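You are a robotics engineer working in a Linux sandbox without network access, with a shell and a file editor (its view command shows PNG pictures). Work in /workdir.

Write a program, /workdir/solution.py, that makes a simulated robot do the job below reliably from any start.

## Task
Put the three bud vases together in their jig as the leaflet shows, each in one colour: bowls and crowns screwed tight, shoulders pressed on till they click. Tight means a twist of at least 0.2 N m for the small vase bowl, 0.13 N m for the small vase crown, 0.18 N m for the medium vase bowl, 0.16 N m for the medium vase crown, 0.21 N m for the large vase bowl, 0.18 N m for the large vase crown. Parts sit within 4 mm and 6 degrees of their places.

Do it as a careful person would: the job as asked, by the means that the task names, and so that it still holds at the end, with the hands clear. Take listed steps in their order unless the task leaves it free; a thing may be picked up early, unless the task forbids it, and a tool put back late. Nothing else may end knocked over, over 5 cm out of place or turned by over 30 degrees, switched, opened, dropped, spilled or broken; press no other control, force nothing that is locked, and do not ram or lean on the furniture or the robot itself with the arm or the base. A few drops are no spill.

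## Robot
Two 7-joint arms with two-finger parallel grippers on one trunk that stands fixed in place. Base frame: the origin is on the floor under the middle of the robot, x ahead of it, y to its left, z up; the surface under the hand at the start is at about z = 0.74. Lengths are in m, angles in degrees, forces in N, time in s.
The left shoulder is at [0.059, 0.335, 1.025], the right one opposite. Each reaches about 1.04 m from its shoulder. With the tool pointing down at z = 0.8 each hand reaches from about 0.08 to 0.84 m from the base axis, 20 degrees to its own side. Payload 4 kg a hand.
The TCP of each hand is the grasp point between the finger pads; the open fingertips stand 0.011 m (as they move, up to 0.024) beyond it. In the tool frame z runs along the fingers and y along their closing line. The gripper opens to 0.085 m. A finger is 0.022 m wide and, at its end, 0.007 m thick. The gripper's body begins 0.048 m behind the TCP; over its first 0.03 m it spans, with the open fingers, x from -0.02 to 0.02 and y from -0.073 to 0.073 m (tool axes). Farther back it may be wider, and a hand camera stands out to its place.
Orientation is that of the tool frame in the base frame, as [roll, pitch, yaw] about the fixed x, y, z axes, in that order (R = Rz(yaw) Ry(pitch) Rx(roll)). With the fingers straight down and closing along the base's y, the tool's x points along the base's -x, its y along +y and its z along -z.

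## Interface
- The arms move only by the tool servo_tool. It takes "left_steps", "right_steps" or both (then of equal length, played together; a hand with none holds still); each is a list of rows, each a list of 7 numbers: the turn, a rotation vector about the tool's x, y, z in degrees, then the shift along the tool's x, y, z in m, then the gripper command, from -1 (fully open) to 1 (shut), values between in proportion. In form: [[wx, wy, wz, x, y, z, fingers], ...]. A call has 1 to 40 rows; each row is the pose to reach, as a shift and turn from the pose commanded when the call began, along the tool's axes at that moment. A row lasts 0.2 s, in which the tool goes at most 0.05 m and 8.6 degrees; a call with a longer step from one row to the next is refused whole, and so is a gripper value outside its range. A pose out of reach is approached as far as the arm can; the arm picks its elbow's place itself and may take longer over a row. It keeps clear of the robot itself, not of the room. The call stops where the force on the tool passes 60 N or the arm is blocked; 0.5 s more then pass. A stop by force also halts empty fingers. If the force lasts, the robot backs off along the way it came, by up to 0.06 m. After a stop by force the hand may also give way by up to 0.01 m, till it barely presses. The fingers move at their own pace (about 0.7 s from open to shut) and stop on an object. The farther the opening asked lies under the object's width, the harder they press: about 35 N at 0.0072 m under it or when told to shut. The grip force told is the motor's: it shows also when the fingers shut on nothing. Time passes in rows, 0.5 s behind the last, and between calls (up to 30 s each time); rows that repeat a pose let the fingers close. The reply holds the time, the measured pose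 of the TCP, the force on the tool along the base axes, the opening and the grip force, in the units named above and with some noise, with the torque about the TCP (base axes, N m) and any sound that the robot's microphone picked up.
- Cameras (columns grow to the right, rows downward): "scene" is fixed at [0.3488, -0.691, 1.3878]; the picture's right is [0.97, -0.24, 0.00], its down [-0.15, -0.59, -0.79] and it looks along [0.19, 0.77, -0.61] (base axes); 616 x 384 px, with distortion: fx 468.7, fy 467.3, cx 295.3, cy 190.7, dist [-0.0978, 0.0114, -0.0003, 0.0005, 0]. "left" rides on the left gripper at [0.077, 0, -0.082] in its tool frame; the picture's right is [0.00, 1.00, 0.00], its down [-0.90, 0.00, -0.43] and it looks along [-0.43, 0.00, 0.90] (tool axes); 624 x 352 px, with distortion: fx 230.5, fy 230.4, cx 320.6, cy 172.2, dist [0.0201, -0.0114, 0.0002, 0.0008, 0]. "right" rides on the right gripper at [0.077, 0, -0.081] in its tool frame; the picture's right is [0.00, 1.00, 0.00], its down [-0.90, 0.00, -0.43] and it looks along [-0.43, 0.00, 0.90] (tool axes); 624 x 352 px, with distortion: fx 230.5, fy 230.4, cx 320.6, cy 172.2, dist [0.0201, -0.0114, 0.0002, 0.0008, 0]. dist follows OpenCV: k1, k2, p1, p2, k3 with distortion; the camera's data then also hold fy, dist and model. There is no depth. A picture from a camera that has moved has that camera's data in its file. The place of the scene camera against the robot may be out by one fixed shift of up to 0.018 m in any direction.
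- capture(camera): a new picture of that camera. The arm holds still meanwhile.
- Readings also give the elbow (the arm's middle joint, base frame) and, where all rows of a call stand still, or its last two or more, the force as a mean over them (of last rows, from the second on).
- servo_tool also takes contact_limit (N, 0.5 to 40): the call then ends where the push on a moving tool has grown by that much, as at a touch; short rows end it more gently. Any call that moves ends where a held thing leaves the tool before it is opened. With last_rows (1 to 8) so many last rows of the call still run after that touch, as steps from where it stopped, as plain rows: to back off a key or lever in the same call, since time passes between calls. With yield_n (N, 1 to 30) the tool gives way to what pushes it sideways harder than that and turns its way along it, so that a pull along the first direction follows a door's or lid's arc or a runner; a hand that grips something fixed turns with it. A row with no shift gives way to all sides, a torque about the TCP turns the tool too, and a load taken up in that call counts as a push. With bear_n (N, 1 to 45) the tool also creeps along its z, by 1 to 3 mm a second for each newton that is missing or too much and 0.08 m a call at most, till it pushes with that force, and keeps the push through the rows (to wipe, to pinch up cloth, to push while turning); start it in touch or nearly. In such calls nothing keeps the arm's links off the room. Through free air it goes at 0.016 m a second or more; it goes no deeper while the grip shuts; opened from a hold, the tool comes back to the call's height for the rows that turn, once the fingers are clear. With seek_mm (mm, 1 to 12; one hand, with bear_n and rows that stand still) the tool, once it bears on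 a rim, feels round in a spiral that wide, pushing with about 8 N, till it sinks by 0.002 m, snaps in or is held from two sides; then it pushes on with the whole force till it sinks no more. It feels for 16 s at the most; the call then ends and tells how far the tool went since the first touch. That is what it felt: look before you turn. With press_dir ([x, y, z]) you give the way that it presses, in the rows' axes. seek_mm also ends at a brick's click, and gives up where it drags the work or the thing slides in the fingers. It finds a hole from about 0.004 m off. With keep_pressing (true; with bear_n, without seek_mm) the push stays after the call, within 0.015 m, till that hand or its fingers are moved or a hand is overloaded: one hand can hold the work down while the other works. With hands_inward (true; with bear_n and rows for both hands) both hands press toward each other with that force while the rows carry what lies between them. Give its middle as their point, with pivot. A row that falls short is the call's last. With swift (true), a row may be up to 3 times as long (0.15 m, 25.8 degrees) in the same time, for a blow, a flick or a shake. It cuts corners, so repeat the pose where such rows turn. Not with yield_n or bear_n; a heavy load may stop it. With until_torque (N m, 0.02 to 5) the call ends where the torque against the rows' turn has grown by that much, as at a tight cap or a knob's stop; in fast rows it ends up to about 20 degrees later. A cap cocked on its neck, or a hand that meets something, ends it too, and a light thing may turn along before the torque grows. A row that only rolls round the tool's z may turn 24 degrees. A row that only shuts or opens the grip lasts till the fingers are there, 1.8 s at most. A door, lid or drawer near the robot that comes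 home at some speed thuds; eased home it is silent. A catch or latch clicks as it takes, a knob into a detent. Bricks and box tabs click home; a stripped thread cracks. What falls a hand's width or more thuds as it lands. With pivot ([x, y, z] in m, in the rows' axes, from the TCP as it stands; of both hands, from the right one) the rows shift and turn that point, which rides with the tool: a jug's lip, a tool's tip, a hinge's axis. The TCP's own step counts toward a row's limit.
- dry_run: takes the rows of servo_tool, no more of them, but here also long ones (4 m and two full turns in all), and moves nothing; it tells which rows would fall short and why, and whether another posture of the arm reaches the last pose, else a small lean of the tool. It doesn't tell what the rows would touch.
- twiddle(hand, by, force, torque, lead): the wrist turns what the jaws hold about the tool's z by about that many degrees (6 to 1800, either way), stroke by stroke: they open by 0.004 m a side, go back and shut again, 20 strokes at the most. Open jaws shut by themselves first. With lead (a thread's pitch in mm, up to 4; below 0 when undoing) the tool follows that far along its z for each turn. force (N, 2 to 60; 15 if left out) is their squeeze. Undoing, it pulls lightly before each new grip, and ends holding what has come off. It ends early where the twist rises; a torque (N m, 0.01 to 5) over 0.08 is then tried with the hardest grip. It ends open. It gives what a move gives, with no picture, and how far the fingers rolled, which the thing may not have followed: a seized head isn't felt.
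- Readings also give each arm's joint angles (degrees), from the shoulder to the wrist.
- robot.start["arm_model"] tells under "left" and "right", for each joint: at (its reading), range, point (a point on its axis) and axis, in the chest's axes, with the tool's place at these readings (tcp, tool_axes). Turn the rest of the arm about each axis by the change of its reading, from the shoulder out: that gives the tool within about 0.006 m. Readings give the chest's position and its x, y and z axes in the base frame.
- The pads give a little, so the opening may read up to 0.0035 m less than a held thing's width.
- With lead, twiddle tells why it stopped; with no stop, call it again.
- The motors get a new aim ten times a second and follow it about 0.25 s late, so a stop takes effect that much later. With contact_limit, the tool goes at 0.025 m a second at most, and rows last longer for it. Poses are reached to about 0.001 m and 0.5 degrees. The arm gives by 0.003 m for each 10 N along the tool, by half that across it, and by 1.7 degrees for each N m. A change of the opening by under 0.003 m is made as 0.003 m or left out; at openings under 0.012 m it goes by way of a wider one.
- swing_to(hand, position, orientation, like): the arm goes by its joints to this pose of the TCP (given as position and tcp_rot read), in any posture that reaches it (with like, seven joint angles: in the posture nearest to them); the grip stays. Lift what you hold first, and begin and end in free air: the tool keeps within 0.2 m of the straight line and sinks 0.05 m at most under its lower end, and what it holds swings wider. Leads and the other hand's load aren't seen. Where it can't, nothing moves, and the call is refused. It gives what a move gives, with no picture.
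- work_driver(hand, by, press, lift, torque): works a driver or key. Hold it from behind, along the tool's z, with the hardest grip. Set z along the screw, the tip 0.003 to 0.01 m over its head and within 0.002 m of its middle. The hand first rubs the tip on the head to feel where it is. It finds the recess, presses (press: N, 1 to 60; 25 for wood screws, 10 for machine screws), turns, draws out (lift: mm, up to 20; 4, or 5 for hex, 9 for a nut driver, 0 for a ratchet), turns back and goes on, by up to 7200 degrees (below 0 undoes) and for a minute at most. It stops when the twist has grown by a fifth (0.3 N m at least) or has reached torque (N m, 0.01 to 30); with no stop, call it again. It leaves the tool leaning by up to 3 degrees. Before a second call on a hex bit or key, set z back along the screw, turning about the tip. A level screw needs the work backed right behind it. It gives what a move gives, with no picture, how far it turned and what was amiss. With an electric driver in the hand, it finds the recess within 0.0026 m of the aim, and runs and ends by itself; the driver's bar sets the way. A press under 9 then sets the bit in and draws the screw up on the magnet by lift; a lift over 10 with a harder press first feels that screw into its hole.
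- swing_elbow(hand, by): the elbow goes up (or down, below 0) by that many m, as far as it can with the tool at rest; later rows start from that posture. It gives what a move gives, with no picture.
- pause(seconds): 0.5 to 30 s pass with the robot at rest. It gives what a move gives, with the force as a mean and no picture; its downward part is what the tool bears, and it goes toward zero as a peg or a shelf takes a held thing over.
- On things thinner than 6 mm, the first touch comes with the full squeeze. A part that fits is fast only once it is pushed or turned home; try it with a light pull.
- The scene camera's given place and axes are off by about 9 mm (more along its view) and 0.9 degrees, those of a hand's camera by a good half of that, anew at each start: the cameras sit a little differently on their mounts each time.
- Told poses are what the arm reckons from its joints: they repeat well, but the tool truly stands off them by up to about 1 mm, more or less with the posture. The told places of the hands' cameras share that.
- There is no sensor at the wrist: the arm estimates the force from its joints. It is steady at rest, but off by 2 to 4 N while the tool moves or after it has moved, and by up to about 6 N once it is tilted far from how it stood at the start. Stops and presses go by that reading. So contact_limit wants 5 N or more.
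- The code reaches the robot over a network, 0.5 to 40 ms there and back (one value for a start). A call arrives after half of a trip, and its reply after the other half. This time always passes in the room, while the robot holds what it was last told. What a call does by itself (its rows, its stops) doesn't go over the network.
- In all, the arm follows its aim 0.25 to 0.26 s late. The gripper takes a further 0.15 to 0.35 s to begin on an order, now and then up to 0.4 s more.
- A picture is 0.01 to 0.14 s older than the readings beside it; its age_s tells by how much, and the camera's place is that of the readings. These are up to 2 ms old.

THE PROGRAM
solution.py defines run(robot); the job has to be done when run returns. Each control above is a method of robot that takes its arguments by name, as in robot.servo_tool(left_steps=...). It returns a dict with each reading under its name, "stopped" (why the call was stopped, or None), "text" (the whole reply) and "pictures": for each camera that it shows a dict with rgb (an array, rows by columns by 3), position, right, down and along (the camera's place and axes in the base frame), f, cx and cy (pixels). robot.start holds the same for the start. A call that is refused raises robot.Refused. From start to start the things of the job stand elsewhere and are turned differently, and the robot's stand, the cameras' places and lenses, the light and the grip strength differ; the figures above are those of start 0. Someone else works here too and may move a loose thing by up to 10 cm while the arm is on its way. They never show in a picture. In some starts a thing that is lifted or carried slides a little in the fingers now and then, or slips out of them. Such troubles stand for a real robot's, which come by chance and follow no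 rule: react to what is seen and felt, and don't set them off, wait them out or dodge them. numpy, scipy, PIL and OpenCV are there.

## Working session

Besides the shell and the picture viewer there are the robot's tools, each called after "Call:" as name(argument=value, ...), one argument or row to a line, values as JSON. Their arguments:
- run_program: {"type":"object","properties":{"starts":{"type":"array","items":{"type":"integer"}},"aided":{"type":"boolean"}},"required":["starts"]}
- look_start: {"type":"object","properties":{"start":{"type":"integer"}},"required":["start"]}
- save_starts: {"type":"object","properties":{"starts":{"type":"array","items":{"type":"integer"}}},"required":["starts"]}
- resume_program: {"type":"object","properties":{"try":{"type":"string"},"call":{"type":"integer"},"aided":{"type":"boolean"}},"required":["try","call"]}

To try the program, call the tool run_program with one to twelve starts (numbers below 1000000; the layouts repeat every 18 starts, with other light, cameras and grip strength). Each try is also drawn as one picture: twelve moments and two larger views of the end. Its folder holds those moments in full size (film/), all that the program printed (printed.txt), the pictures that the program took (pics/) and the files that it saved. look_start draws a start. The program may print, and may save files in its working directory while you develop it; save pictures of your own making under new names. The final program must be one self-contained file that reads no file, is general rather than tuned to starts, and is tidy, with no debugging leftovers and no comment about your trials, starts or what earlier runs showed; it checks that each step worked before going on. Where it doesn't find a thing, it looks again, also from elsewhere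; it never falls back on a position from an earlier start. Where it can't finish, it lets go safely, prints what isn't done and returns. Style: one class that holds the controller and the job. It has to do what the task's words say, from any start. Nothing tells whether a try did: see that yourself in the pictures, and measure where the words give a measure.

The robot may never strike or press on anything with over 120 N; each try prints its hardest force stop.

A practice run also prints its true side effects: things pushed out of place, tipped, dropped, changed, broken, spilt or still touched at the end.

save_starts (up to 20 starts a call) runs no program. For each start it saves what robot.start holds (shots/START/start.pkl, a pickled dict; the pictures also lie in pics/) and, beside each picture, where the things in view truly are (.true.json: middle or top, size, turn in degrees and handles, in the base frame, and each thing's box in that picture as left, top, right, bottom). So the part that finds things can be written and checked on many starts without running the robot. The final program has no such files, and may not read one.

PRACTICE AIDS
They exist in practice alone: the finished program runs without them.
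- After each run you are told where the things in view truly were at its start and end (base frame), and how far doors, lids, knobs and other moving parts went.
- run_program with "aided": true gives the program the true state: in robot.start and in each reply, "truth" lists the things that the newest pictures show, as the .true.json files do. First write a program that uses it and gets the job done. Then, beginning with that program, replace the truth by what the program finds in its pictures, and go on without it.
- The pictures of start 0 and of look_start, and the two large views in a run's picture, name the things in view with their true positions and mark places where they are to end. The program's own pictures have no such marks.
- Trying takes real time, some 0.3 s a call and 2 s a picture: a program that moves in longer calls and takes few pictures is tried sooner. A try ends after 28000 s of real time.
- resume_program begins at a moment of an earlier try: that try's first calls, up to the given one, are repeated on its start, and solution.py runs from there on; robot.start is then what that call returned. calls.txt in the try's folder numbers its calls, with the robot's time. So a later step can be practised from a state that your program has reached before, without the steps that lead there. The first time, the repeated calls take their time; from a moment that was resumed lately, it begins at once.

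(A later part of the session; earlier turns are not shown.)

```bash
cd /workdir && cat src/d_see.py src/e_find.py
```

```text
    # ------------------------------------------------------------------ seeing parts

    @staticmethod
    def make_part(kind, size):
        """A part as a pile of rings about its z axis, from its underside up."""
        outline = np.array(OUTLINES[kind][size]) * MM
        band = outline[BANDS[kind], 0]
        rings = [circle(36) * radius + [0, 0, height] for height, radius in [outline[0], *outline, outline[-1]]]
        if kind == "foot":
            off_flat = np.radians((np.arange(36)[:, None] * 10 + 30) % 60 - 30)
            hexagon = circle(36) * HEX_FLATS[size] / 2 / np.cos(off_flat)
            rings = [hexagon + [0, 0, MM], hexagon + [0, 0, outline[0, 0]]] + rings
        rings = np.array(rings)
        levels = (rings[1:, 0, 2] + rings[:-1, 0, 2]) / 2
        skin = np.concatenate([np.linspace(a, b, 2 + int(np.linalg.norm(b - a, axis=1).max() / 0.003))
                               for a, b in zip(rings, rings[1:])]).reshape(-1, 3)
        return SimpleNamespace(kind=kind, size=size, name=f"{SIZES[size]} vase {kind}", rings=rings, levels=levels,
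                               banded=(levels > band[0]) & (levels < band[1]), skin=skin,
                               height=rings[-1, 0, 2], radius=np.linalg.norm(skin[:, :2], axis=1).max(),
                               pose=None, held=None, width=None, tried=[], offers=0, turned=0, clicked=False,
                               joined=False)

    def draw(self, view, placed, box, fine=4):
        """How parts, given as (part, pose), would look within a box of pixels: body and band, from 0 to 1."""
        left, top, right, bottom = box
        canvas = np.zeros(((bottom - top) * fine, (right - left) * fine, 2), np.uint8)
        slices = []
        for part, pose in placed:
            pixels = (self.project(view, apply(pose, part.rings)) - [left - 0.5, top - 0.5]) * fine - 0.5
            pixels = np.int32(np.clip(pixels, -1e4, 1e4) * 8)
            eye = apply(np.linalg.inv(pose), view.camera[:3, 3])[2]
            slices += [(abs(level - eye), pixels[i:i + 2].reshape(-1, 2), 255 * int(part.banded[i]))
                       for i, level in enumerate(part.levels)]
        for _, points, band in sorted(slices, key=lambda entry: -entry[0]):
            cv2.fillConvexPoly(canvas, cv2.convexHull(points), (255, band), shift=3)
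        return np.float32(cv2.resize(canvas, (right - left, bottom - top), interpolation=cv2.INTER_AREA)) / 255

    def cover(self, view, points, grow=0):
        """The pixels within the outline of a convex thing."""
        mask = np.zeros(view.rgb.shape[:2], np.uint8)
        points = points[(points - view.camera[:3, 3]) @ view.camera[:3, 2] > 0.02]
        if len(points):
            cv2.fillConvexPoly(mask, cv2.convexHull(np.int32(self.project(view, points).round())), 1)
        return cv2.dilate(mask, disc(grow)) > 0

    def dots(self, view):
        """The pixels of the coloured dots in the pockets that are still empty."""
        mask = np.zeros(view.rgb.shape[:2], bool)
        for foot in self.parts[:3]:
            if not self.on_seat(foot):
                mask |= self.cover(view, apply(self.jig[view.hand], self.dot(foot.size) + circle(12) * 0.015))
        return mask

    def segment(self, view):
        """Mark how much of each pixel shows a part, how much a red, green or blue band, and what is bare table."""
        r, g, b = np.moveaxis(cv2.GaussianBlur(view.rgb, (0, 0), 0.8) / view.grey, 2, 0)
        light, chroma = (r + g + b) / 3, np.ptp([r, g, b], axis=0)
        bright = min(1.55, 185 / view.grey)
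        pale = cv2.morphologyEx(np.uint8((light > bright) & (chroma < 0.2 * light)), cv2.MORPH_CLOSE, disc(2))
        _, patches, stats, _ = cv2.connectedComponentsWithStats(cv2.morphologyEx(pale, cv2.MORPH_OPEN, disc(3)))
        paper = np.zeros_like(pale)
        for label in np.flatnonzero(stats[1:, cv2.CC_STAT_AREA] > 4000) + 1:
            cv2.fillConvexPoly(paper, cv2.convexHull(cv2.findNonZero(np.uint8(patches == label))), 1)
        view.clear = (view.free > 0) & (cv2.dilate(paper, disc(2)) == 0)
        view.table = view.clear & (chroma < 0.16 * light) & (light > 0.45) & (light < bright)

        jig = self.jig[view.hand]
        wood = self.cover(view, apply(jig, box_points([[-0.05, -0.175, 0], [0.05, 0.175, JIG_TOP]], 0.02)), 3)
        tabs = wood & ~self.cover(view, apply(jig, box_points([[*-JIG_HALF, 0], [*JIG_HALF, JIG_TOP]], 0.02)), 3)
        white = view.white / view.grey
        clipped = wood & (r > 0.96 * white) & (g < 0.93 * white)      # wood there is redder than it shows
        yellow = (g - b) - 1.05 * np.maximum(r - g, clipped * 1.2 * np.minimum(g - b, 0.3 * g))
        brass = np.where(wood & ~(tabs & (light > 0.9)), 3.2 * np.maximum(yellow, 0.52 * g - b) - 0.1 * light,
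                         (r - b - 0.1 * light) * ((yellow > 0.02 * light) | (b < 0.58 * r)))
        board = self.cover(view, apply(jig, box_points([[-0.046, -0.146, JIG_TOP], [0.046, 0.146, JIG_TOP]], 0.02)))
        bluish = (b - np.where(board, 0.83, 1.03) * g) * (r < 1.4 * g) * (r + b > 2.08 * g) * (light < 1.2)
        dyed = [np.uint8(strength > 0.1) for strength in (
            r - g - np.maximum(2.2 * abs(g - b), 0.35 * g), 2.5 * np.minimum(g - r, 3 * (g - b)) - 0.1 * light,
            np.maximum(b - r - 0.15 * light, bluish))]
        colour = np.max([brass, chroma * cv2.dilate(np.max(dyed, axis=0), disc(1)), 0.4 * dyed[2]], axis=0)
        glint = np.maximum(light - 0.95 * bright, 0) * cv2.dilate(np.uint8(colour > 0.25), disc(5))
        glint *= view.free * (~wood | (b > 0.75 * r))
        strength = np.clip(np.maximum(colour, 0) + glint, 0, VIVID) * (paper == 0)
        solid = cv2.morphologyEx(np.uint8(strength > FAINT), cv2.MORPH_CLOSE, disc(2))
        solid = cv2.morphologyEx(np.uint8(ndimage.binary_fill_holes(solid)), cv2.MORPH_OPEN, disc(1))
        edge = strength / np.maximum(cv2.dilate(strength, disc(2)), 2 * FAINT)
        view.body = np.maximum(edge * cv2.dilate(solid, disc(2)), cv2.erode(solid, disc(2)))
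        view.bands = np.zeros_like(view.rgb)
        for size, hue in enumerate((r - 1.9 * g + 0.9 * b, g - r, b - r)):
            low, high = cv2.erode(hue, disc(2)), cv2.dilate(hue, disc(2))
            view.bands[..., size] = np.maximum((hue - low) / (high - low + 0.02) * cv2.dilate(dyed[size], disc(2)),
                                               cv2.erode(dyed[size], disc(1))) * view.body

    def window(self, view, placed, others):
        """What a view shows about these parts, with a weight that leaves out what hides or crowds them."""
        points = np.concatenate([apply(pose, part.skin[::5]) for part, pose in placed])
        depth = (points - view.camera[:3, 3]) @ view.camera[:3, 2]
        if depth.min() < 0.03:
            return None
        pixels, scale = self.project(view, points), view.lens["f"] / depth.mean()
        margin = int(0.007 * scale) + 2
        low = np.maximum(np.int32(pixels.min(0)) - margin, 0)
        high = np.minimum(np.int32(pixels.max(0)) + margin + 1, view.body.shape[::-1])
        if (high - low).min() < 2 * margin:
            return None
        box, cut = (*low, *high), np.s_[low[1]:high[1], low[0]:high[0]]
        shape = np.uint8(self.draw(view, placed, box, 1)[..., 0])
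        weight = view.clear[cut] & (cv2.dilate(shape, disc(margin)) > 0)
        near = [entry for entry in view.load if entry[0] is not placed[0][0]]
        for part in others:
            if np.linalg.norm(part.pose[:2, 3] - points[0, :2]) < 0.2:
                if (middle(part, part.pose) - view.camera[:3, 3]) @ view.camera[:3, 2] > 0.06:
                    near.append((part, part.pose))
                else:
                    weight &= ~self.cover(view, apply(part.pose, part.skin[::5]), 3)[cut]
        weight &= cv2.dilate(self.draw(view, near, box, 1)[..., 0], disc(3)) == 0
        weight &= ~self.dots(view)[cut]
        seen = (weight * shape).sum() / max(cv2.contourArea(cv2.convexHull(np.float32(pixels))), 1)
        if seen < 0.25:
            return None
        return SimpleNamespace(view=view, box=box, scale=scale, size=placed[0][0].size,
                               weight=np.float32(weight)[..., None], body=view.body[cut], bands=view.bands[cut])

    def fit(self, placed, views, loose, others=(), axes=None, blurs=(2.5, 0.8)):
        """Move parts of one colour, as one piece, until they cover what the views show of them.

        loose tells how far they may shift (mm) along the axes and turn (degrees) about them.  Returns the
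        motion and the likeness, which is 1 at best and None where no view shows the parts.
        """
        loose = np.array(loose, float)
        free = np.flatnonzero(loose)
        pivot = frame(np.mean([middle(part, pose) for part, pose in placed], axis=0))
        pivot[:3, :3] = np.eye(3) if axes is None else axes[:3, :3]

        def motion(p):
            return pivot @ frame(p[:3] * MM, p[3:]) @ np.linalg.inv(pivot)

        def moved(p):
            return [(part, motion(p) @ pose) for part, pose in placed]

        def misses(p, blur):
            layers = [(self.draw(w.view, moved(p), w.box, 4 if w.scale < 1000 else 2)
                       - np.dstack([w.body, w.bands[..., w.size]])) * w.weight for w in windows]
            return np.concatenate([cv2.GaussianBlur(layer, (0, 0), max(blur * MM * w.scale, 0.8)).ravel()
                                   for layer, w in zip(layers, windows)])

        p = np.zeros(6)
        for blur in blurs:
            windows = [w for w in (self.window(view, moved(p), others) for view in views) if w]
            if not windows:
                return np.eye(4), None
            for _ in range(7 * bool(len(free))):
                miss = misses(p, blur)
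                nudges = np.diag([0.4] * 3 + [1.5] * 3)[free] * blur
                slopes = np.array([(misses(p + nudge, blur) - misses(p - nudge, blur)) / (2 * nudge.sum())
                                   for nudge in nudges])
                stiff = np.diag(3 / loose[free] ** 2)
                step = np.linalg.solve(slopes @ slopes.T + stiff, -slopes @ miss - stiff @ p[free])
                p[free] += step
                if (abs(step) < 0.2 * nudges.sum(1)).all():
                    break
        return motion(p), self.likeness(moved(p), windows)

    def likeness(self, placed, windows):
        """How well parts of one colour explain what the windows show: 1 at best."""
        wrong = area = 0
        for w in windows:
            model = self.draw(w.view, placed, w.box, 2)
            bands = model[..., 1:] * (np.arange(3) == w.size)
            wrong += (abs(np.dstack([model[..., 0] - w.body, bands - w.bands])) * w.weight).sum()
            area += (model[..., :1] * w.weight).sum()
        return 1 - wrong / max(area, 1)

    # ------------------------------------------------------------------ finding parts

    def nearest(self, views, point, count=4):
        """The closest views that show a point."""
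        views = [view for view in views if (point - view.camera[:3, 3]) @ view.camera[:3, 2] > 0.05
                 and sample(np.uint8(view.clear), self.project(view, point[None, None])).all()]
        return sorted(views, key=lambda view: np.linalg.norm(view.camera[:3, 3] - point))[:count]

    def refit(self, part, pose, views, blurs=(2.5, 0.8)):
        """Slide and turn a resting part to where the views show it; returns its pose and the likeness."""
        turns = part.kind == "foot" or 5 < tilt_of(pose) < 175
        motion, likeness = self.fit([(part, pose)], views, [10, 10, 0, 0, 0, 20 * turns], self.known(part), blurs=blurs)
        return motion @ pose, likeness

    def strays(self, views):
        """The middles of the lumps of brass that the views agree on and that no known part explains."""
        centre = self.jig["left"][:3, 3]
        points = centre + np.r_[box_points([[-0.31, -0.62, 0.006], [0.5, 0.62, 0.012]], 0.006),
                                box_points([[-0.31, -0.62, 0.02], [0.5, 0.62, 0.032]], 0.006),
                                box_points([[-0.05, -0.15, 0.04], [0.05, 0.15, 0.2]], 0.006)]
        points = points[self.field[cells(points)]]
        votes = np.zeros(len(points))
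        for view in views:
            box = (0, 0, *view.body.shape[::-1])
            placed = [(part, part.pose) for part in self.known()
                      if (part.pose[:3, 3] - view.camera[:3, 3]) @ view.camera[:3, 2] > 0.05]
            clear = view.clear & ~self.dots(view) & (cv2.dilate(self.draw(view, placed, box, 1)[..., 0], disc(3)) == 0)
            verdict = np.pad(clear * np.where(cv2.dilate(view.body, disc(1)) > 0.4, 1, -99), 1)
            column, row = np.int32(np.clip(self.project(view, points) + 1.5, 0, np.add(box[2:], 1))).T
            depth = (points - view.camera[:3, 3]) @ view.camera[:3, 2]
            votes += verdict[row, column] * ((depth > 0.05) & (depth < 0.6))
            points, votes = points[votes >= 0], votes[votes >= 0]
        points, lumps = points[votes >= 2], []
        density = np.zeros(MAP_SHAPE, np.float32)
        np.add.at(density, cells(points), 1)
        density = cv2.GaussianBlur(density, (0, 0), 2)[cells(points)]
        while len(points) and density.max() > 0.2:
            distance = np.linalg.norm(points[:, :2] - points[density.argmax(), :2], axis=1)
            lumps.append(points[distance < 0.025].mean(0))
            points, density = points[distance > 0.032], density[distance > 0.032]
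        inside = cv2.erode(np.uint8(self.ground), disc(3))
        return sorted(lumps, key=lambda lump: not inside[cells(lump)])

    def identify(self, lump, views, tumbled):
        """Which missing part, and in which pose, best explains a lump: (likeness, part, pose)."""
        def best(guesses):
            rated = [(self.fit([guess], views[:2], [0] * 6, self.known(), blurs=(1,))[1] or -9, *guess)
                     for guess in guesses]
            return [guess for _, *guess in sorted(rated, key=lambda entry: -entry[0])[:5]]

        views, results = self.nearest(views, lump), []
        base = [*lump[:2], TABLE + JIG_TOP * self.over_jig(lump)]
        shapes = [(part, spin) for part in self.missing() for spin in ((0, 30) if part.kind == "foot" else (0,))]
        for part, pose in best((part, frame(base, [0, 0, spin])) for part, spin in shapes):
            pose, likeness = self.refit(part, pose, views, (5, 2.5, 0.8))
            results.append((likeness or 0, part, pose))
        if tumbled:
            turns = [(0, 0), (180, 0), *product((60, 90, 120), range(0, 360, 30))]
            turns = [frame(lump, [0, 0, yaw]) @ frame(turn=[0, tilt, 0]) for tilt, yaw in turns]
            for part, pose in best((part, turn @ frame([0, 0, -part.height / 2], [0, 0, spin]))
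                                   for part, spin in shapes for turn in turns):
                loose = [15, 15, 15, 40, 40, 20 * (part.kind == "foot")]
                pose = self.fit([(part, pose)], views, loose, self.known(), pose, (6, 3, 1))[0] @ pose
                pose, likeness = self.refit(part, self.at_rest(part, pose), views, (0.8,))
                results.append(((likeness or 0) - 0.04, part, pose))
        return max(results, key=lambda result: result[0])

    def over_jig(self, points):
        return (abs(apply(np.linalg.inv(self.jig["left"]), points)[..., :2]) < JIG_HALF).all(-1)

    def at_rest(self, part, pose):
        """A fitted pose, made true where the part evidently stands on an end, on the table or on the jig's board."""
        if part.kind == "stem" and tilt_of(pose) > 90:      # its two ends are alike
            pose = pose @ frame([0, 0, part.height], [180, 0, 0])
        centre, yaw, tilt = middle(part, pose), heading(pose[:3, 0]), tilt_of(pose)
        if tilt < 12 or tilt > 168:
            pose = frame(centre, [0, 0, yaw]) @ frame(turn=[180 * (tilt > 90), 0, 0]) @ frame([0, 0, -part.height / 2])
        skin = apply(pose, part.skin)
        gap = min(skin[:, 2].min(), pose[2, 3]) - TABLE
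        if gap > 0.005 and self.over_jig(skin).any():
            gap = gap - JIG_TOP if abs(gap - JIG_TOP) < 0.004 else 0
        return shifted(pose, [0, 0, -gap])

    def seated(self, part, views):
        """Whether the views show a part on its seat, as the top of its vase; None if they do not show the place."""
        vase, seat = self.vase(part), self.seat(part)
        if not all(self.on_seat(below) for below in vase):
            return False
        placed = [(below, below.pose) for below in vase] + [(part, seat)]
        views, others = self.nearest(views, middle(part, seat)), self.known(part, *vase)
        windows = [w for w in (self.window(view, placed, others) for view in views) if w]
        if not windows:
            return None
        return bool(self.likeness(placed, windows) > max(self.likeness(placed[:-1], windows), 0.4))

    def recognise(self, views, poorest=0.56):
        """Check the loose parts against the views, and find the missing ones among the stray brass, clearest first."""
        self.map_bench(views)
        for part in self.known():
            close = [view for view in self.nearest(views, middle(part, part.pose))
                     if np.linalg.norm(view.camera[:3, 3] - part.pose[:3, 3]) < 0.42]
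            if not self.on_seat(part) and len(close) >= 2:
                pose, likeness = self.refit(part, part.pose, close)
                if likeness is not None:
                    part.pose = pose if likeness > 0.6 else None
        for tumbled, least in ((False, 0.8), (False, 0.76), (True, 0.72), (True, poorest)):
            for part in self.missing() if tumbled else []:
                if self.seated(part, views):
                    part.pose = self.seat(part)
            for lump in self.strays(views)[:4 + 3 * len(self.missing())] if self.missing() else []:
                if self.missing() and not self.taken(lump):
                    likeness, part, pose = self.identify(lump, views, tumbled)
                    place = middle(part, pose)
                    if likeness > least and self.field[cells(place)] and not self.taken(place):
                        part.pose, part.turned, part.clicked = pose, 0, False
        self.map_bench([])
        tall = cv2.morphologyEx(np.uint8(~self.ground), cv2.MORPH_OPEN, np.ones((15, 15), np.uint8))
        tall[:cells(self.jig["left"][:3, 3])[0]] = 0
        self.backdrop = np.minimum(np.maximum.accumulate(tall, 0).cumsum(0) * CELL * LEAFLET_SLOPE, LEAFLET_TOP)
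        self.backdrop[np.flatnonzero(self.ground.any(1))[-1]:] = 0.6

    def taken(self, point):
        """Whether a point lies well within a known part."""
        return any(np.linalg.norm(point - middle(part, part.pose)) < 0.8 * part.radius + 0.008 for part in self.known())

    def missing(self):
        return [part for part in self.parts if part.pose is None and part not in self.abandoned]

    def lose(self, part, why="is to be looked for"):
        """Forget where a part is; returns the error that tells why."""
        self.trail, part.pose, part.joined = np.r_[part.pose[:2, 3], TABLE + 0.015], None, False
        return RuntimeError(f"the {part.name} {why}")

    def map_bench(self, views):
        """Learn how far the table's top goes, and where the wall is."""
        spots = np.dstack([*(np.indices(MAP_SHAPE) * CELL + MAP_CORNER[:, None, None]), np.full(MAP_SHAPE, TABLE)])
        for view in views:
            share, way = cv2.blur(np.float32(view.table), (7, 7)), spots - view.camera[:3, 3]
            telling = cv2.erode(np.uint8(view.clear & (view.body < 0.1)), disc(6))
            vote = np.float32(share > 0.95) - (share < 0.6) * telling
            near = (way @ view.camera[:3, 2] > 0.1) & (np.linalg.norm(way, axis=2) < 0.6)
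            self.bench += sample(vote, self.project(view, spots)) * near
        self.bench[self.relief(0.012) > TABLE + MM] = 99
        ground = ndimage.binary_fill_holes(cv2.morphologyEx(np.uint8(self.bench > 0.5), cv2.MORPH_CLOSE, disc(5)))
        labels = ndimage.label(ground)[0]
        self.ground = labels == labels[cells(self.jig["left"][:3, 3])]
        rows, columns = (count > 0.4 * count.max() for count in (self.ground.sum(1), self.ground.sum(0)))
        inner = cv2.erode(np.uint8(np.outer(rows, columns)), disc(6))
        self.field = inner * cv2.dilate(np.uint8(self.ground), disc(9)) > 0
        self.wall = max(self.wall, spots[0, columns, 1].max())

    def sweep(self, hand, turn=0):
        """Views of this hand's half of the bench."""
        views = []
        for x, y, pitch in ((-0.17, 0.1, 15), (-0.02, 0.12, 15), (0.13, 0.1, 40),
                            (0.13, 0.36, 40), (-0.02, 0.36, 15), (-0.17, 0.36, 15)):
            place = self.jig[hand][:3, 3] + [x, y * SIDE[hand], 0.2]
            place[1] = min(place[1], self.wall - 0.16)
            for lean in (pitch, pitch - 15):
                if self.travel(hand, self.within_reach(hand, tool_pose(place, turn * SIDE[hand], lean))):
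                    views.append(self.look(hand))
                    self.map_bench(views[-1:])
                    break
        return views

    def glances(self, hand, point, distance):
        """Views of a point, from one side after the other."""
        self.opening[hand] = OPEN
        for yaw, pitch in zip((-115, 0, 115, 0, -60, 60, 0, -30, 30), (-10, -10, -10, 20, 30, 30, 50, 50, 50)):
            pose = tool_pose(point, yaw + self.bearing(hand, point), pitch) @ frame([0, 0, -distance])
            pose = self.within_reach(hand, pose)
            sight = apply(np.linalg.inv(pose), point) - EYE
            if (sight @ [-0.43, 0, 0.9] > 0.87 * np.linalg.norm(sight)
                    and self.rise(self.walled(self.relief(0.024), 4), apply(pose, gripper_points(OPEN))) < 0.1
                    and self.travel(hand, pose)):
                yield self.look(hand)

    def inspect(self, point, distance):
        """Three views of a point; a hand that does not get them sets out afresh, and then the other one helps."""
        hand = min(SIDE, key=lambda hand: self.stretch(hand, tool_pose(point, 0)) - 0.05 * (hand == self.busy))
        views = list(islice(self.glances(hand, point, distance), 3))
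        if len(views) < 3:
            self.park()
            views = max(views, list(islice(self.glances(hand, point, distance), 3)), key=len)
        return views + list(islice(self.glances(OTHER[hand], point, distance), 2 * (len(views) < 2)))

    def search(self, views=()):
        """Find the missing parts: in these views or about their last place, then all over the bench, twice."""
        for turn in (None, 0, 25):
            if not self.missing():
                return
            if turn is not None:
                self.park()
                views = self.sweep("left", turn) + self.sweep("right", turn)
            elif not views and self.trail is not None:
                views = self.inspect(self.trail, 0.17)
            self.recognise(views)
            for lump in self.strays(views)[:3] if self.missing() else []:
                if self.missing():
                    self.recognise(self.inspect(lump, 0.12), 0.56 if turn is None else 0.42)

    def review(self):
        """Look the vases over from well above; the parts that are not seen in them are lost."""
        self.park()
        views = self.inspect(self.jig["left"][:3, 3] + [0, 0, 0.1], 0.2)
        for size in range(3):
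            vase = [part for part in self.parts[size::3] if self.on_seat(part)]
            while vase and self.seated(vase[-1], views) is False:
                print(self.lose(vase.pop(), "is not seen in its vase"))

    def survey(self):
        """Calibrate both cameras, find the parts and map the bench."""
        self.find_jig()
        for hand in SIDE:
            self.unwind(hand)
            self.square_up(hand)
        self.busy, views = "right", []
        for hand in SIDE:
            own = self.calibrate(hand) + self.sweep(hand)
            self.solve_mount(hand, own)
            views += own
        self.bench[:] = 0
        self.search(views)
```

```bash
cd /workdir && cat src/c_jig.py src/f_plan.py
```

```text
    # ------------------------------------------------------------------ pictures

    def look(self, hand):
        return self.make_view(hand, self.robot.capture(camera=hand)["pictures"][hand])

    def make_view(self, hand, picture):
        """A picture with its camera, and with the state of the hand that took it."""
        told = frame(picture["position"])
        told[:3, :3] = Rotation.from_matrix(np.c_[picture["right"], picture["down"], picture["along"]]).as_matrix()
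        view = SimpleNamespace(hand=hand, told=told, lens=picture, tool=self.tool(hand), width=self.width(hand),
                               load=[(self.load, self.tool(hand) @ self.load.held)] if self.load else [])
        self.orient(view)
        return view

    def orient(self, view):
        """Give a view its calibrated camera, and mark the pixels that the gripper leaves free."""
        view.camera = view.told @ self.mount[view.hand]
        view.free = np.ones(view.lens["rgb"].shape[:2], np.uint8)
        for box in gripper_boxes(view.width):
            corners = self.project(view, apply(view.tool, box_points(box, 1)))
            cv2.fillConvexPoly(view.free, cv2.convexHull(np.int32(corners)), 0)
        view.free = cv2.erode(view.free, disc(4), borderValue=0)
        self.balance(view)
        if self.jig:
            self.segment(view)

    def balance(self, view):
        """Balance a view's colours so that the table is a neutral grey."""
        lens, (rows, columns) = view.lens, np.indices(view.free.shape)[:, :270:3, ::3]
        rays = np.dstack([columns - lens["cx"], rows - lens["cy"], 0 * rows + lens["f"]]) @ view.camera[:3, :3].T
        spots = view.camera[:3, 3] + rays * (TABLE - view.camera[2, 3]) / np.minimum(rays[..., 2:], -1)
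        colours = np.float32(lens["rgb"][rows, columns])
        high = colours.max(2)
        dull = (np.ptp(colours, axis=2) < 0.27 * high) & (high < 165) & (view.free[rows, columns] > 0)
        choices = dull & self.ground[cells(spots)], dull & (rows < 200), rows < 200
        grey = np.median(colours[next(choice for choice in choices if choice.sum() > 600)], axis=0) + 0.5
        view.grey, view.white = grey.mean(), 255 * grey.mean() / grey.max()
        view.rgb = np.minimum(np.float32(lens["rgb"]) / grey * view.grey, view.white)

    @staticmethod
    def project(view, points, camera=None):
        camera = view.camera if camera is None else camera
        local = (points - camera[:3, 3]) @ camera[:3, :3]
        x, y = (local[..., i] / np.maximum(local[..., 2], 1e-3) for i in (0, 1))
        k1, k2, p1, p2, k3 = view.lens.get("dist", np.zeros(5))
        r = np.minimum(x * x + y * y, 3)
        gain = 1 + r * (k1 + r * (k2 + r * k3))
        u = x * gain + 2 * p1 * x * y + p2 * (r + 2 * np.minimum(x * x, 3))
        v = y * gain + 2 * p2 * x * y + p1 * (r + 2 * np.minimum(y * y, 3))
        return np.stack([view.lens["cx"] + view.lens["f"] * u,
                         view.lens["cy"] + view.lens.get("fy", view.lens["f"]) * v], -1)

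    # ------------------------------------------------------------------ the jig and the cameras' mounts

    @staticmethod
    def dot(size):
        return np.array([0, (1 - size) * POCKET_PITCH, POCKET_FLOOR])

    def spot_jig(self, view):
        """The jig's rough pose from one picture, or None: a wooden oblong with its three dots in a row."""
        cell = 0.003
        x, y = np.meshgrid(np.arange(0.2, 1.0, cell), np.arange(-0.6, 0.6, cell), indexing="ij")
        pixels = self.project(view, np.dstack([x, y, 0 * x + TABLE + JIG_TOP]))
        r, g, b = np.moveaxis(sample(view.rgb, pixels) + 1, 2, 0)
        seen = sample(view.free, pixels) > 0
        wood = np.float32(seen & (r > 1.15 * g) & (g > 1.1 * b) & (g - b < 1.2 * (r - g)))
        bare = np.float32(seen & (np.ptp([r, g, b], axis=0) < 0.2 * r))
        blue = np.float32(seen & (b > 1.2 * r))
        offsets = np.dstack(np.meshgrid(*[np.arange(-60, 61) * cell] * 2, indexing="ij"))
        best = (0, None)
        for yaw in range(0, 360, 4):
            local = offsets @ frame(turn=[0, 0, yaw])[:2, :2]
            beyond = (abs(local) - JIG_HALF).max(2)
            board, rim = np.float32(beyond < 0), np.float32((beyond > 0) & (beyond < 0.02))
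            end = np.float32(np.linalg.norm(local - self.dot(2)[:2], axis=2) < 0.02)
            score = sum(cv2.filter2D(image, -1, kernel, borderType=cv2.BORDER_CONSTANT) for image, kernel in (
                (wood - bare, (board - rim) / board.sum()), (blue, 0.2 * end / end.sum())))
            at = np.unravel_index(score.argmax(), score.shape)
            if score[at] > best[0]:
                best = (score[at], frame([x[at], y[at], TABLE], [0, 0, yaw]))
        return best[1] if best[0] > 0.9 else None

    def dot_edges(self, view, jig, size):
        """Pixels on the edge of one pocket's dot, with their normals; None if it is not seen whole."""
        cell, ring = 0.001, circle(36)
        offsets = np.dstack(np.meshgrid(*[np.arange(-47, 48) * cell] * 2, [0], indexing="ij")).reshape(95, 95, 3)
        centre = apply(jig, self.dot(size))
        pixels = self.project(view, centre + offsets)
        colour, seen = sample(view.rgb, pixels) + 1, sample(view.free, pixels) > 0
        if seen.mean() < 0.5:
            return None
        colour /= np.linalg.norm(colour, axis=2, keepdims=True)
        unlike = np.float32(np.linalg.norm(colour - np.median(colour[seen], axis=0), axis=2) > 0.15)
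        radius = np.linalg.norm(offsets[30:-30, 30:-30], axis=2)
        shape = np.float32(radius < DOT_RADIUS) - np.float32((radius > DOT_RADIUS) & (radius < 0.017))
        score = cv2.matchTemplate(unlike, shape, cv2.TM_CCORR) / (shape > 0).sum()
        if score.max() < 0.65:
            return None
        centre = centre + offsets[17:-17, 17:-17][np.unravel_index(score.argmax(), score.shape)]
        if not sample(view.free, self.project(view, centre + ring[None] * DOT_RADIUS)).all():
            return None
        outline = self.project(view, centre + ring * DOT_RADIUS)
        normals = self.project(view, centre + ring * DOT_RADIUS * 1.01) - outline
        normals /= np.linalg.norm(normals, axis=1, keepdims=True)
        steps = np.arange(-4.5, 4.6, 0.25)
        strips = sample(view.rgb, outline[:, None] + normals[:, None] * steps[:, None])
        change, steps = np.linalg.norm(strips[:, 8:] - strips[:, :-8], axis=2), steps[4:-4]
        weight = np.clip(change - 0.6 * change.max(1, keepdims=True), 1e-6, None)
        weight *= abs(steps - steps[change.argmax(1)][:, None]) < 1.6
        return outline + normals * ((weight * steps).sum(1) / weight.sum(1))[:, None], normals

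    def solve_mount(self, hand, views):
        """Fit the camera's mount and the jig's pose to the dots; returns whether they agree well."""
        def unpack(p):
            return frame(p[:3] * MM, p[3:6]), shifted(jig @ frame(turn=[0, 0, p[8]]), [p[6] * MM, p[7] * MM, 0])

        def misses(p):
            mount, pose = unpack(p)
            rim = circle(36) * (DOT_RADIUS + p[9] * MM)
            return np.array([((self.project(view, apply(pose, self.dot(size)) + rim, view.told @ mount) - edge)
                              * normals).sum(1) for view, size, edge, normals in found])

        loose = np.array([6, 6, 6, 0.7, 0.7, 0.7, 30, 30, 10, 0.5])
        for _ in range(2):
            jig, p = self.jig[hand], np.zeros(10)
            found = [(view, size, self.dot_edges(view, jig, size)) for view in views for size in range(3)]
            found = [(view, size, *edges) for view, size, edges in found if edges]
            if len(found) < 8:
                return False
            for scale in (3, 0.4):
                p = least_squares(lambda q: np.r_[misses(q).ravel(), q / loose], p, loss="soft_l1", f_scale=scale).x
            self.mount[hand], self.jig[hand] = unpack(p)
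            for view in views:
                self.orient(view)
        return (np.median(abs(misses(p)), axis=1) < 0.5).sum() >= 8

    def find_jig(self):
        """Find the jig roughly, from the first pictures or else from further ones."""
        def views():
            yield from [self.make_view(hand, self.robot.start["pictures"][hand]) for hand in SIDE]
            for hand, side in SIDE.items():
                self.unwind(hand)
                home = self.tool(hand)
                for x, y in ((0.45, 0.15), (0.58, 0.15), (0.45, 0.3)):
                    self.move(hand, tool_pose([x, y * side, TABLE + 0.28], 0, 15))
                    view = self.look(hand)
                    self.move(hand, home)
                    yield view

        for view in views():
            jig = self.spot_jig(view)
            if jig is not None:
                self.jig = {hand: jig for hand in SIDE}
                return
        raise RuntimeError("the jig was not found")

    def calibrate(self, hand):
        """Look at the jig from all round until the camera's mount is known; returns the views."""
        views, centre = [], self.jig[hand][:3, 3]
        for yaw, height in ((0, 0.20), (-110, 0.11), (-40, 0.16), (40, 0.11), (110, 0.17),
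                            (70, 0.20), (20, 0.13), (-20, 0.11), (-80, 0.15)):
            pose = tool_pose(centre + [0, 0, height], yaw + self.bearing(hand, centre)) @ frame([-0.02, 0, 0])
            if self.travel(hand, self.within_reach(hand, pose, 0.68)):
                views.append(self.look(hand))
                if len(views) >= 5 and self.solve_mount(hand, views):
                    return views
        raise RuntimeError(f"the {hand} camera could not be calibrated")

    # ------------------------------------------------------------------ planning

    def vase(self, part):
        """The parts that belong beneath this one, from the foot up."""
        return self.parts[part.size:3 * KINDS.index(part.kind):3]

    def seat(self, part, hand="left"):
        """The pose at which a part belongs."""
        height = sum(STEPS[below.kind][part.size] for below in self.vase(part)) * MM
        return shifted(self.jig[hand] @ frame(self.dot(part.size) + [0, 0, height], [0, 0, 30]), self.play[part.size])

    def on_seat(self, part):
        return (part.pose is not None and part is not self.load and tilt_of(part.pose) < 1
                and abs(part.pose[:3, 3] - self.seat(part)[:3, 3]).max() < 0.004)

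    def seated_tool(self, hand, part, held, yaw):
        """The tool's pose, at about this yaw, that brings a held part onto its seat."""
        seat, grip = self.seat(part, hand), np.linalg.inv(held)
        turn = wrap(yaw - yaw_of(seat @ grip))
        return seat @ frame(turn=[0, 0, 60 * round(turn / 60) if part.kind == "foot" else turn]) @ grip

    @staticmethod
    def lowest(pose, points):
        return apply(pose, points)[:, 2].min()

    def holds(self, part, yaw, pitch, turn, spin, snug):
        """The grips on a part with which it can be set down after pitching by turn, best first.

        The hand comes from the side given by yaw and pitch, spun about the part's axis.  A snug grip, for a
        part that is hemmed in, is shallow and opens the fingers less; it may pinch the part askew.
        """
        pads = [(GRIP_DEPTH[part.kind], 0), *product((8, 5, 3), (0, 4, -4, 7, -7))]
        for heights, (depth, across) in product(GRIPS[part.kind], pads[-5:] if snug else pads):
            height = heights[part.size] * MM
            tool = spun(tool_pose(apply(part.pose, [0, 0, height]), yaw, pitch), part.pose, spin)
            breadth = 2 * abs(apply(np.linalg.inv(tool) @ part.pose, part.skin)[:, 1])
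            askew = snug and abs(tool[:3, 1] @ part.pose[:3, 2]) > 0.05
            width = round(breadth[askew | (abs(part.skin[:, 2] - height) < 0.003)].max(), 3)
            tool = tool @ frame([across * MM, 0, depth * MM - tip_reach(width)])
            held, turned = np.linalg.inv(tool) @ part.pose, tool_pose([0, 0, 0], 0, pitch + turn)
            skin, boxes = apply(held, part.skin), np.sort(gripper_boxes(width + 0.002), 1)
            if (self.lowest(tool, gripper_points(width)) > TABLE + 0.002
                    and self.lowest(turned, gripper_points(width)) > self.lowest(turned, skin) - 0.003
                    and not ((skin > boxes[:, :1]) & (skin < boxes[:, 1:])).all(2).any()):
                inside = skin[skin[:, 2] < tip_reach(width) + 0.002]
                entering = inside[:, 1] + (tip_reach(width) - inside[:, 2]) * tool[2, 1] / tool[2, 2]
                passed = 2 * max(abs(inside[:, 1]).max(), abs(entering).max())
                opening = round(np.clip(passed + (0.01 if snug else 0.016), 0.03, OPEN), 3)
                if opening > passed + 0.006:
                    yield SimpleNamespace(tool=tool, held=held, yaw=None, width=width, opening=opening)

    def grasps(self, part, options, tiers):
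        """The grasps that the arms can make, best first, from options of (cost, hand, yaw, pitch, turn, spin)."""
        skip = [part] + (self.vase(part) if self.on_seat(part) else [])
        tiers = [(cost, self.walled(self.relief(margin, skip=skip), spare), snug)
                 for cost, margin, spare, snug in tiers]
        tried = [old for old, place in part.tried if np.linalg.norm(place - part.pose[:3, 3]) < 0.01]
        queue, grips, seen = [], {}, set()
        for index, (cost, hand, yaw, pitch, _, spin) in enumerate(options):
            tool = spun(tool_pose(middle(part, part.pose), yaw, pitch), part.pose, spin)
            stretch, yaw = self.stretch(hand, shifted(tool, [0, 0, 0.09])), yaw_of(tool)
            repeats = sum((old[:3, :3] * tool[:3, :3]).sum() > 1 + 2 * np.cos(np.radians(25)) for old in tried)
            if stretch < 0.735 and abs(roll_of(tool)) < MOST_ROLL and PITCHES[0] - 1 < pitch_of(tool) < PITCHES[1] + 1:
                cost += abs(wrap(yaw - self.bearing(hand, part.pose[:3, 3]))) / 150 + max(stretch - 0.67, 0) * 40
                cost += 0.3 * (hand != self.busy) + abs(roll_of(tool)) / 12 + 1.5 * repeats ** 2
                queue += [(cost + extra, index, relief, snug) for extra, relief, snug in tiers]
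        for _, index, relief, snug in sorted(queue, key=lambda entry: entry[0]):
            _, hand, *side = options[index]
            if (*side, snug) not in grips:
                grips[(*side, snug)] = list(islice(self.holds(part, *side, snug), 5 if snug else 1))
            grip = index not in seen and next((grip for grip in grips[(*side, snug)] if self.rise(
                relief, apply(grip.tool, gripper_points(grip.opening))) <= 0), None)
            if grip:
                seen.add(index)
                angles = self.rehearse(hand, self.tool(hand), self.angles(hand), [grip.tool], grip.opening)
                if angles is not None:
                    yield SimpleNamespace(**vars(grip), hand=hand, pitch=side[1] + side[2], angles=angles)

    def rehearse(self, hand, start, angles, goals, width, load=None):
        """The joint angles after a route to the first goal and straight moves through them all, or None."""
        route = self.route(hand, start, angles, goals[0], width, load, 1)
        return route and self.follow(hand, self.between(hand, [route[0][-1], *goals]), route[1], 1)

    def joiners(self, part):
        """The hands that reach a part's seat well."""
        above = tool_pose(self.seat(part)[:3, 3] + [0, 0, 0.09], 0)
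        stretches = {hand: self.stretch(hand, above) for hand in SIDE}
        return [hand for hand in SIDE if stretches[hand] <= max(0.7, min(stretches.values()))]

    def headroom(self, part):
        """How far what a part goes onto stands up above its seat."""
        below = self.vase(part)
        tops = [self.seat(other)[2, 3] + other.height for other in below] + [TABLE + JIG_TOP]
        return max(tops) - self.seat(part)[2, 3]

    def plan_joining(self, part):
        """A way to take an upright part from straight above and bring it to its seat, or None."""
        if tilt_of(part.pose) > 1:
            return None
        options = [(0, hand, yaw + self.bearing(hand, part.pose[:3, 3]), 0, 0, 0) for hand in self.joiners(part)
                   for yaw in range(-30 if self.on_seat(part) else -140, 141, 10)]
        reliefs = [self.walled(self.relief(margin, skip=[part, *self.vase(part)]), 4) for margin in (0.012, 0.004)]
        twist = START_TURN * (part.kind in TIGHT)
        for plan in islice(self.grasps(part, options, CLEARANCES[:-1]), 12):
            if self.on_seat(part):
                return plan
            for relief, plan.yaw in product(reliefs, sorted(range(-90, 91, 15), key=abs)):
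                goal = self.seated_tool(plan.hand, part, plan.held, plan.yaw)
                above = shifted(goal, [0, 0, self.headroom(part) + 0.016])
                goals = [above @ frame(ASIDE), above, goal, goal @ frame(turn=[0, 0, twist])]
                if (abs(wrap(yaw_of(goal) - self.bearing(plan.hand, goal[:3, 3])) - twist) < 150
                        and self.rise(relief, apply(goal, gripper_points(plan.opening))) <= 0
                        and self.rehearse(plan.hand, plan.tool, plan.angles, goals, plan.width,
                                          (part, plan.held)) is not None):
                    return plan
        return None

    def spots(self, part, hands, avoid=None):
        """Free places on the table for a part, first those close by where one of these hands takes it with ease."""
        free = cv2.erode(np.uint8(self.ground), disc(15)) & (self.walled(self.relief(0, skip=[part]), 8) <= TABLE)
        centre = self.jig["left"][:3, 3]
        spots = centre + box_points([[-0.2, -0.46, 0], [0.36, 0.46, 0]], 0.02)
        room = ndimage.distance_transform_edt(free)[cells(spots)] * CELL - part.radius

        def distance(point):
            return np.linalg.norm((spots - point)[:, :2], axis=1)

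        awkward = np.min([np.maximum(abs(distance(self.shoulder[hand]) - 0.5) - 0.12, 0)
                          + np.maximum(0.3 - distance(self.rest_pose(OTHER[hand])[:3, 3]), 0) for hand in hands], 0)
        awkward += np.maximum(spots[:, 1] + 0.25 - self.wall, 0)
        awkward += 0 if avoid is None else np.maximum(0.18 - distance(avoid), 0)
        cost = distance(part.pose[:3, 3]) + 20 * awkward + 8 * np.maximum(0.05 - room, 0)
        return [spots[i] for i in np.argsort(cost) if room[i] > 0.015 and awkward[i] < 0.03]

    def plan_putting(self, part, plan, spots):
        """Add to a plan the tool's pose that sets the held part down at one of these spots; returns whether it can.

        A part that will not stand yet is laid to point aslant from the shoulder, which suits the next grip.
        """
        hand, relief = plan.hand, self.walled(self.relief(0.012, skip=[part]), 5)
        skin, points = apply(plan.held, part.skin), gripper_points(plan.opening)
        level = tool_pose([0, 0, 0], 0, plan.pitch) @ plan.held
        lean = heading(level[:3, 2])
        yaws = sorted(range(-120, 121, 20), key=abs)
        if tilt_of(level) > STEADY[part.kind]:
            yaws = sorted(yaws, key=lambda yaw: abs(abs(wrap(yaw + lean)) - 45))[:6]

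        def goals(spot):
            for yaw in yaws:
                goal = tool_pose([0, 0, 0], yaw + self.bearing(hand, spot), plan.pitch)
                bottom = min(self.lowest(goal, skin), self.lowest(goal, gripper_points(plan.width)) - 0.002)
                goal = shifted(goal, spot - [*middle(part, goal @ plan.held)[:2], bottom])
                if (0.38 < self.stretch(hand, shifted(goal, [0, 0, 0.09])) < 0.69
                        and self.rise(relief, apply(goal, points)) <= 0):
                    yield goal

        resting, load, failed = self.rest_pose(OTHER[hand])[:3, 3], (part, plan.held), []
        for spot in spots:
            if np.linalg.norm((spot - resting)[:2]) > 0.24 and all(np.linalg.norm(spot - old) > 0.06 for old in failed):
                for plan.goal in islice(goals(spot), 3):
                    if self.rehearse(hand, plan.tool, plan.angles, [plan.goal], plan.width, load) is not None:
                        return True
                    failed.append(spot)
                if len(failed) > 14:
                    break
        return False

    def plan_moving(self, part, hands, avoid=None):
        """A way to set a part down, as upright as can be, where one of these hands takes it with ease; or None."""
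        tilt, lean, options = tilt_of(part.pose), heading(part.pose[:3, 2]), []
        for hand in SIDE:
            around = self.bearing(hand, part.pose[:3, 3]) + np.arange(-140, 141, 10)
            if 1 < tilt < 179:
                sides = [(lean + 90 - 90 * sign, sign, spin) for sign in (1, -1) for spin in range(-45, 46, 15)]
                options += [(20, hand, yaw, pitch, 0, 0) for yaw in around for pitch in (0, -15, 20)]
            else:
                sides = product(around, (1, -1, 0) if tilt > 90 else (0,), (0,))
            for (yaw, sign, spin), pitch in product(sides, range(PITCHES[0], PITCHES[1] + 1, 5)):
                room = abs(PITCHES[sign > 0] - pitch) * abs(sign)
                for turn in {min(tilt, room), min(max(tilt - 15, 0), room), 0}:
                    left, cost = tilt - turn, (abs(pitch) + abs(pitch + sign * turn)) / 25
                    if left <= STEADY[part.kind]:
                        options.append((cost + (left / 15) ** 2, hand, yaw, pitch, sign * turn, spin))
                    elif tilt > 150 and left <= 110:
                        options.append((cost + abs(left - 85) / 5, hand, yaw, pitch, sign * turn, spin))
                    elif not turn and pitch % 10 == 0:
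                        options.append((cost + 12, hand, yaw, pitch, 0, spin))
        spots = self.spots(part, hands, avoid)
        plans = islice(self.grasps(part, options, CLEARANCES), 60)
        return next((plan for plan in plans if self.plan_putting(part, plan, spots)), None)
```

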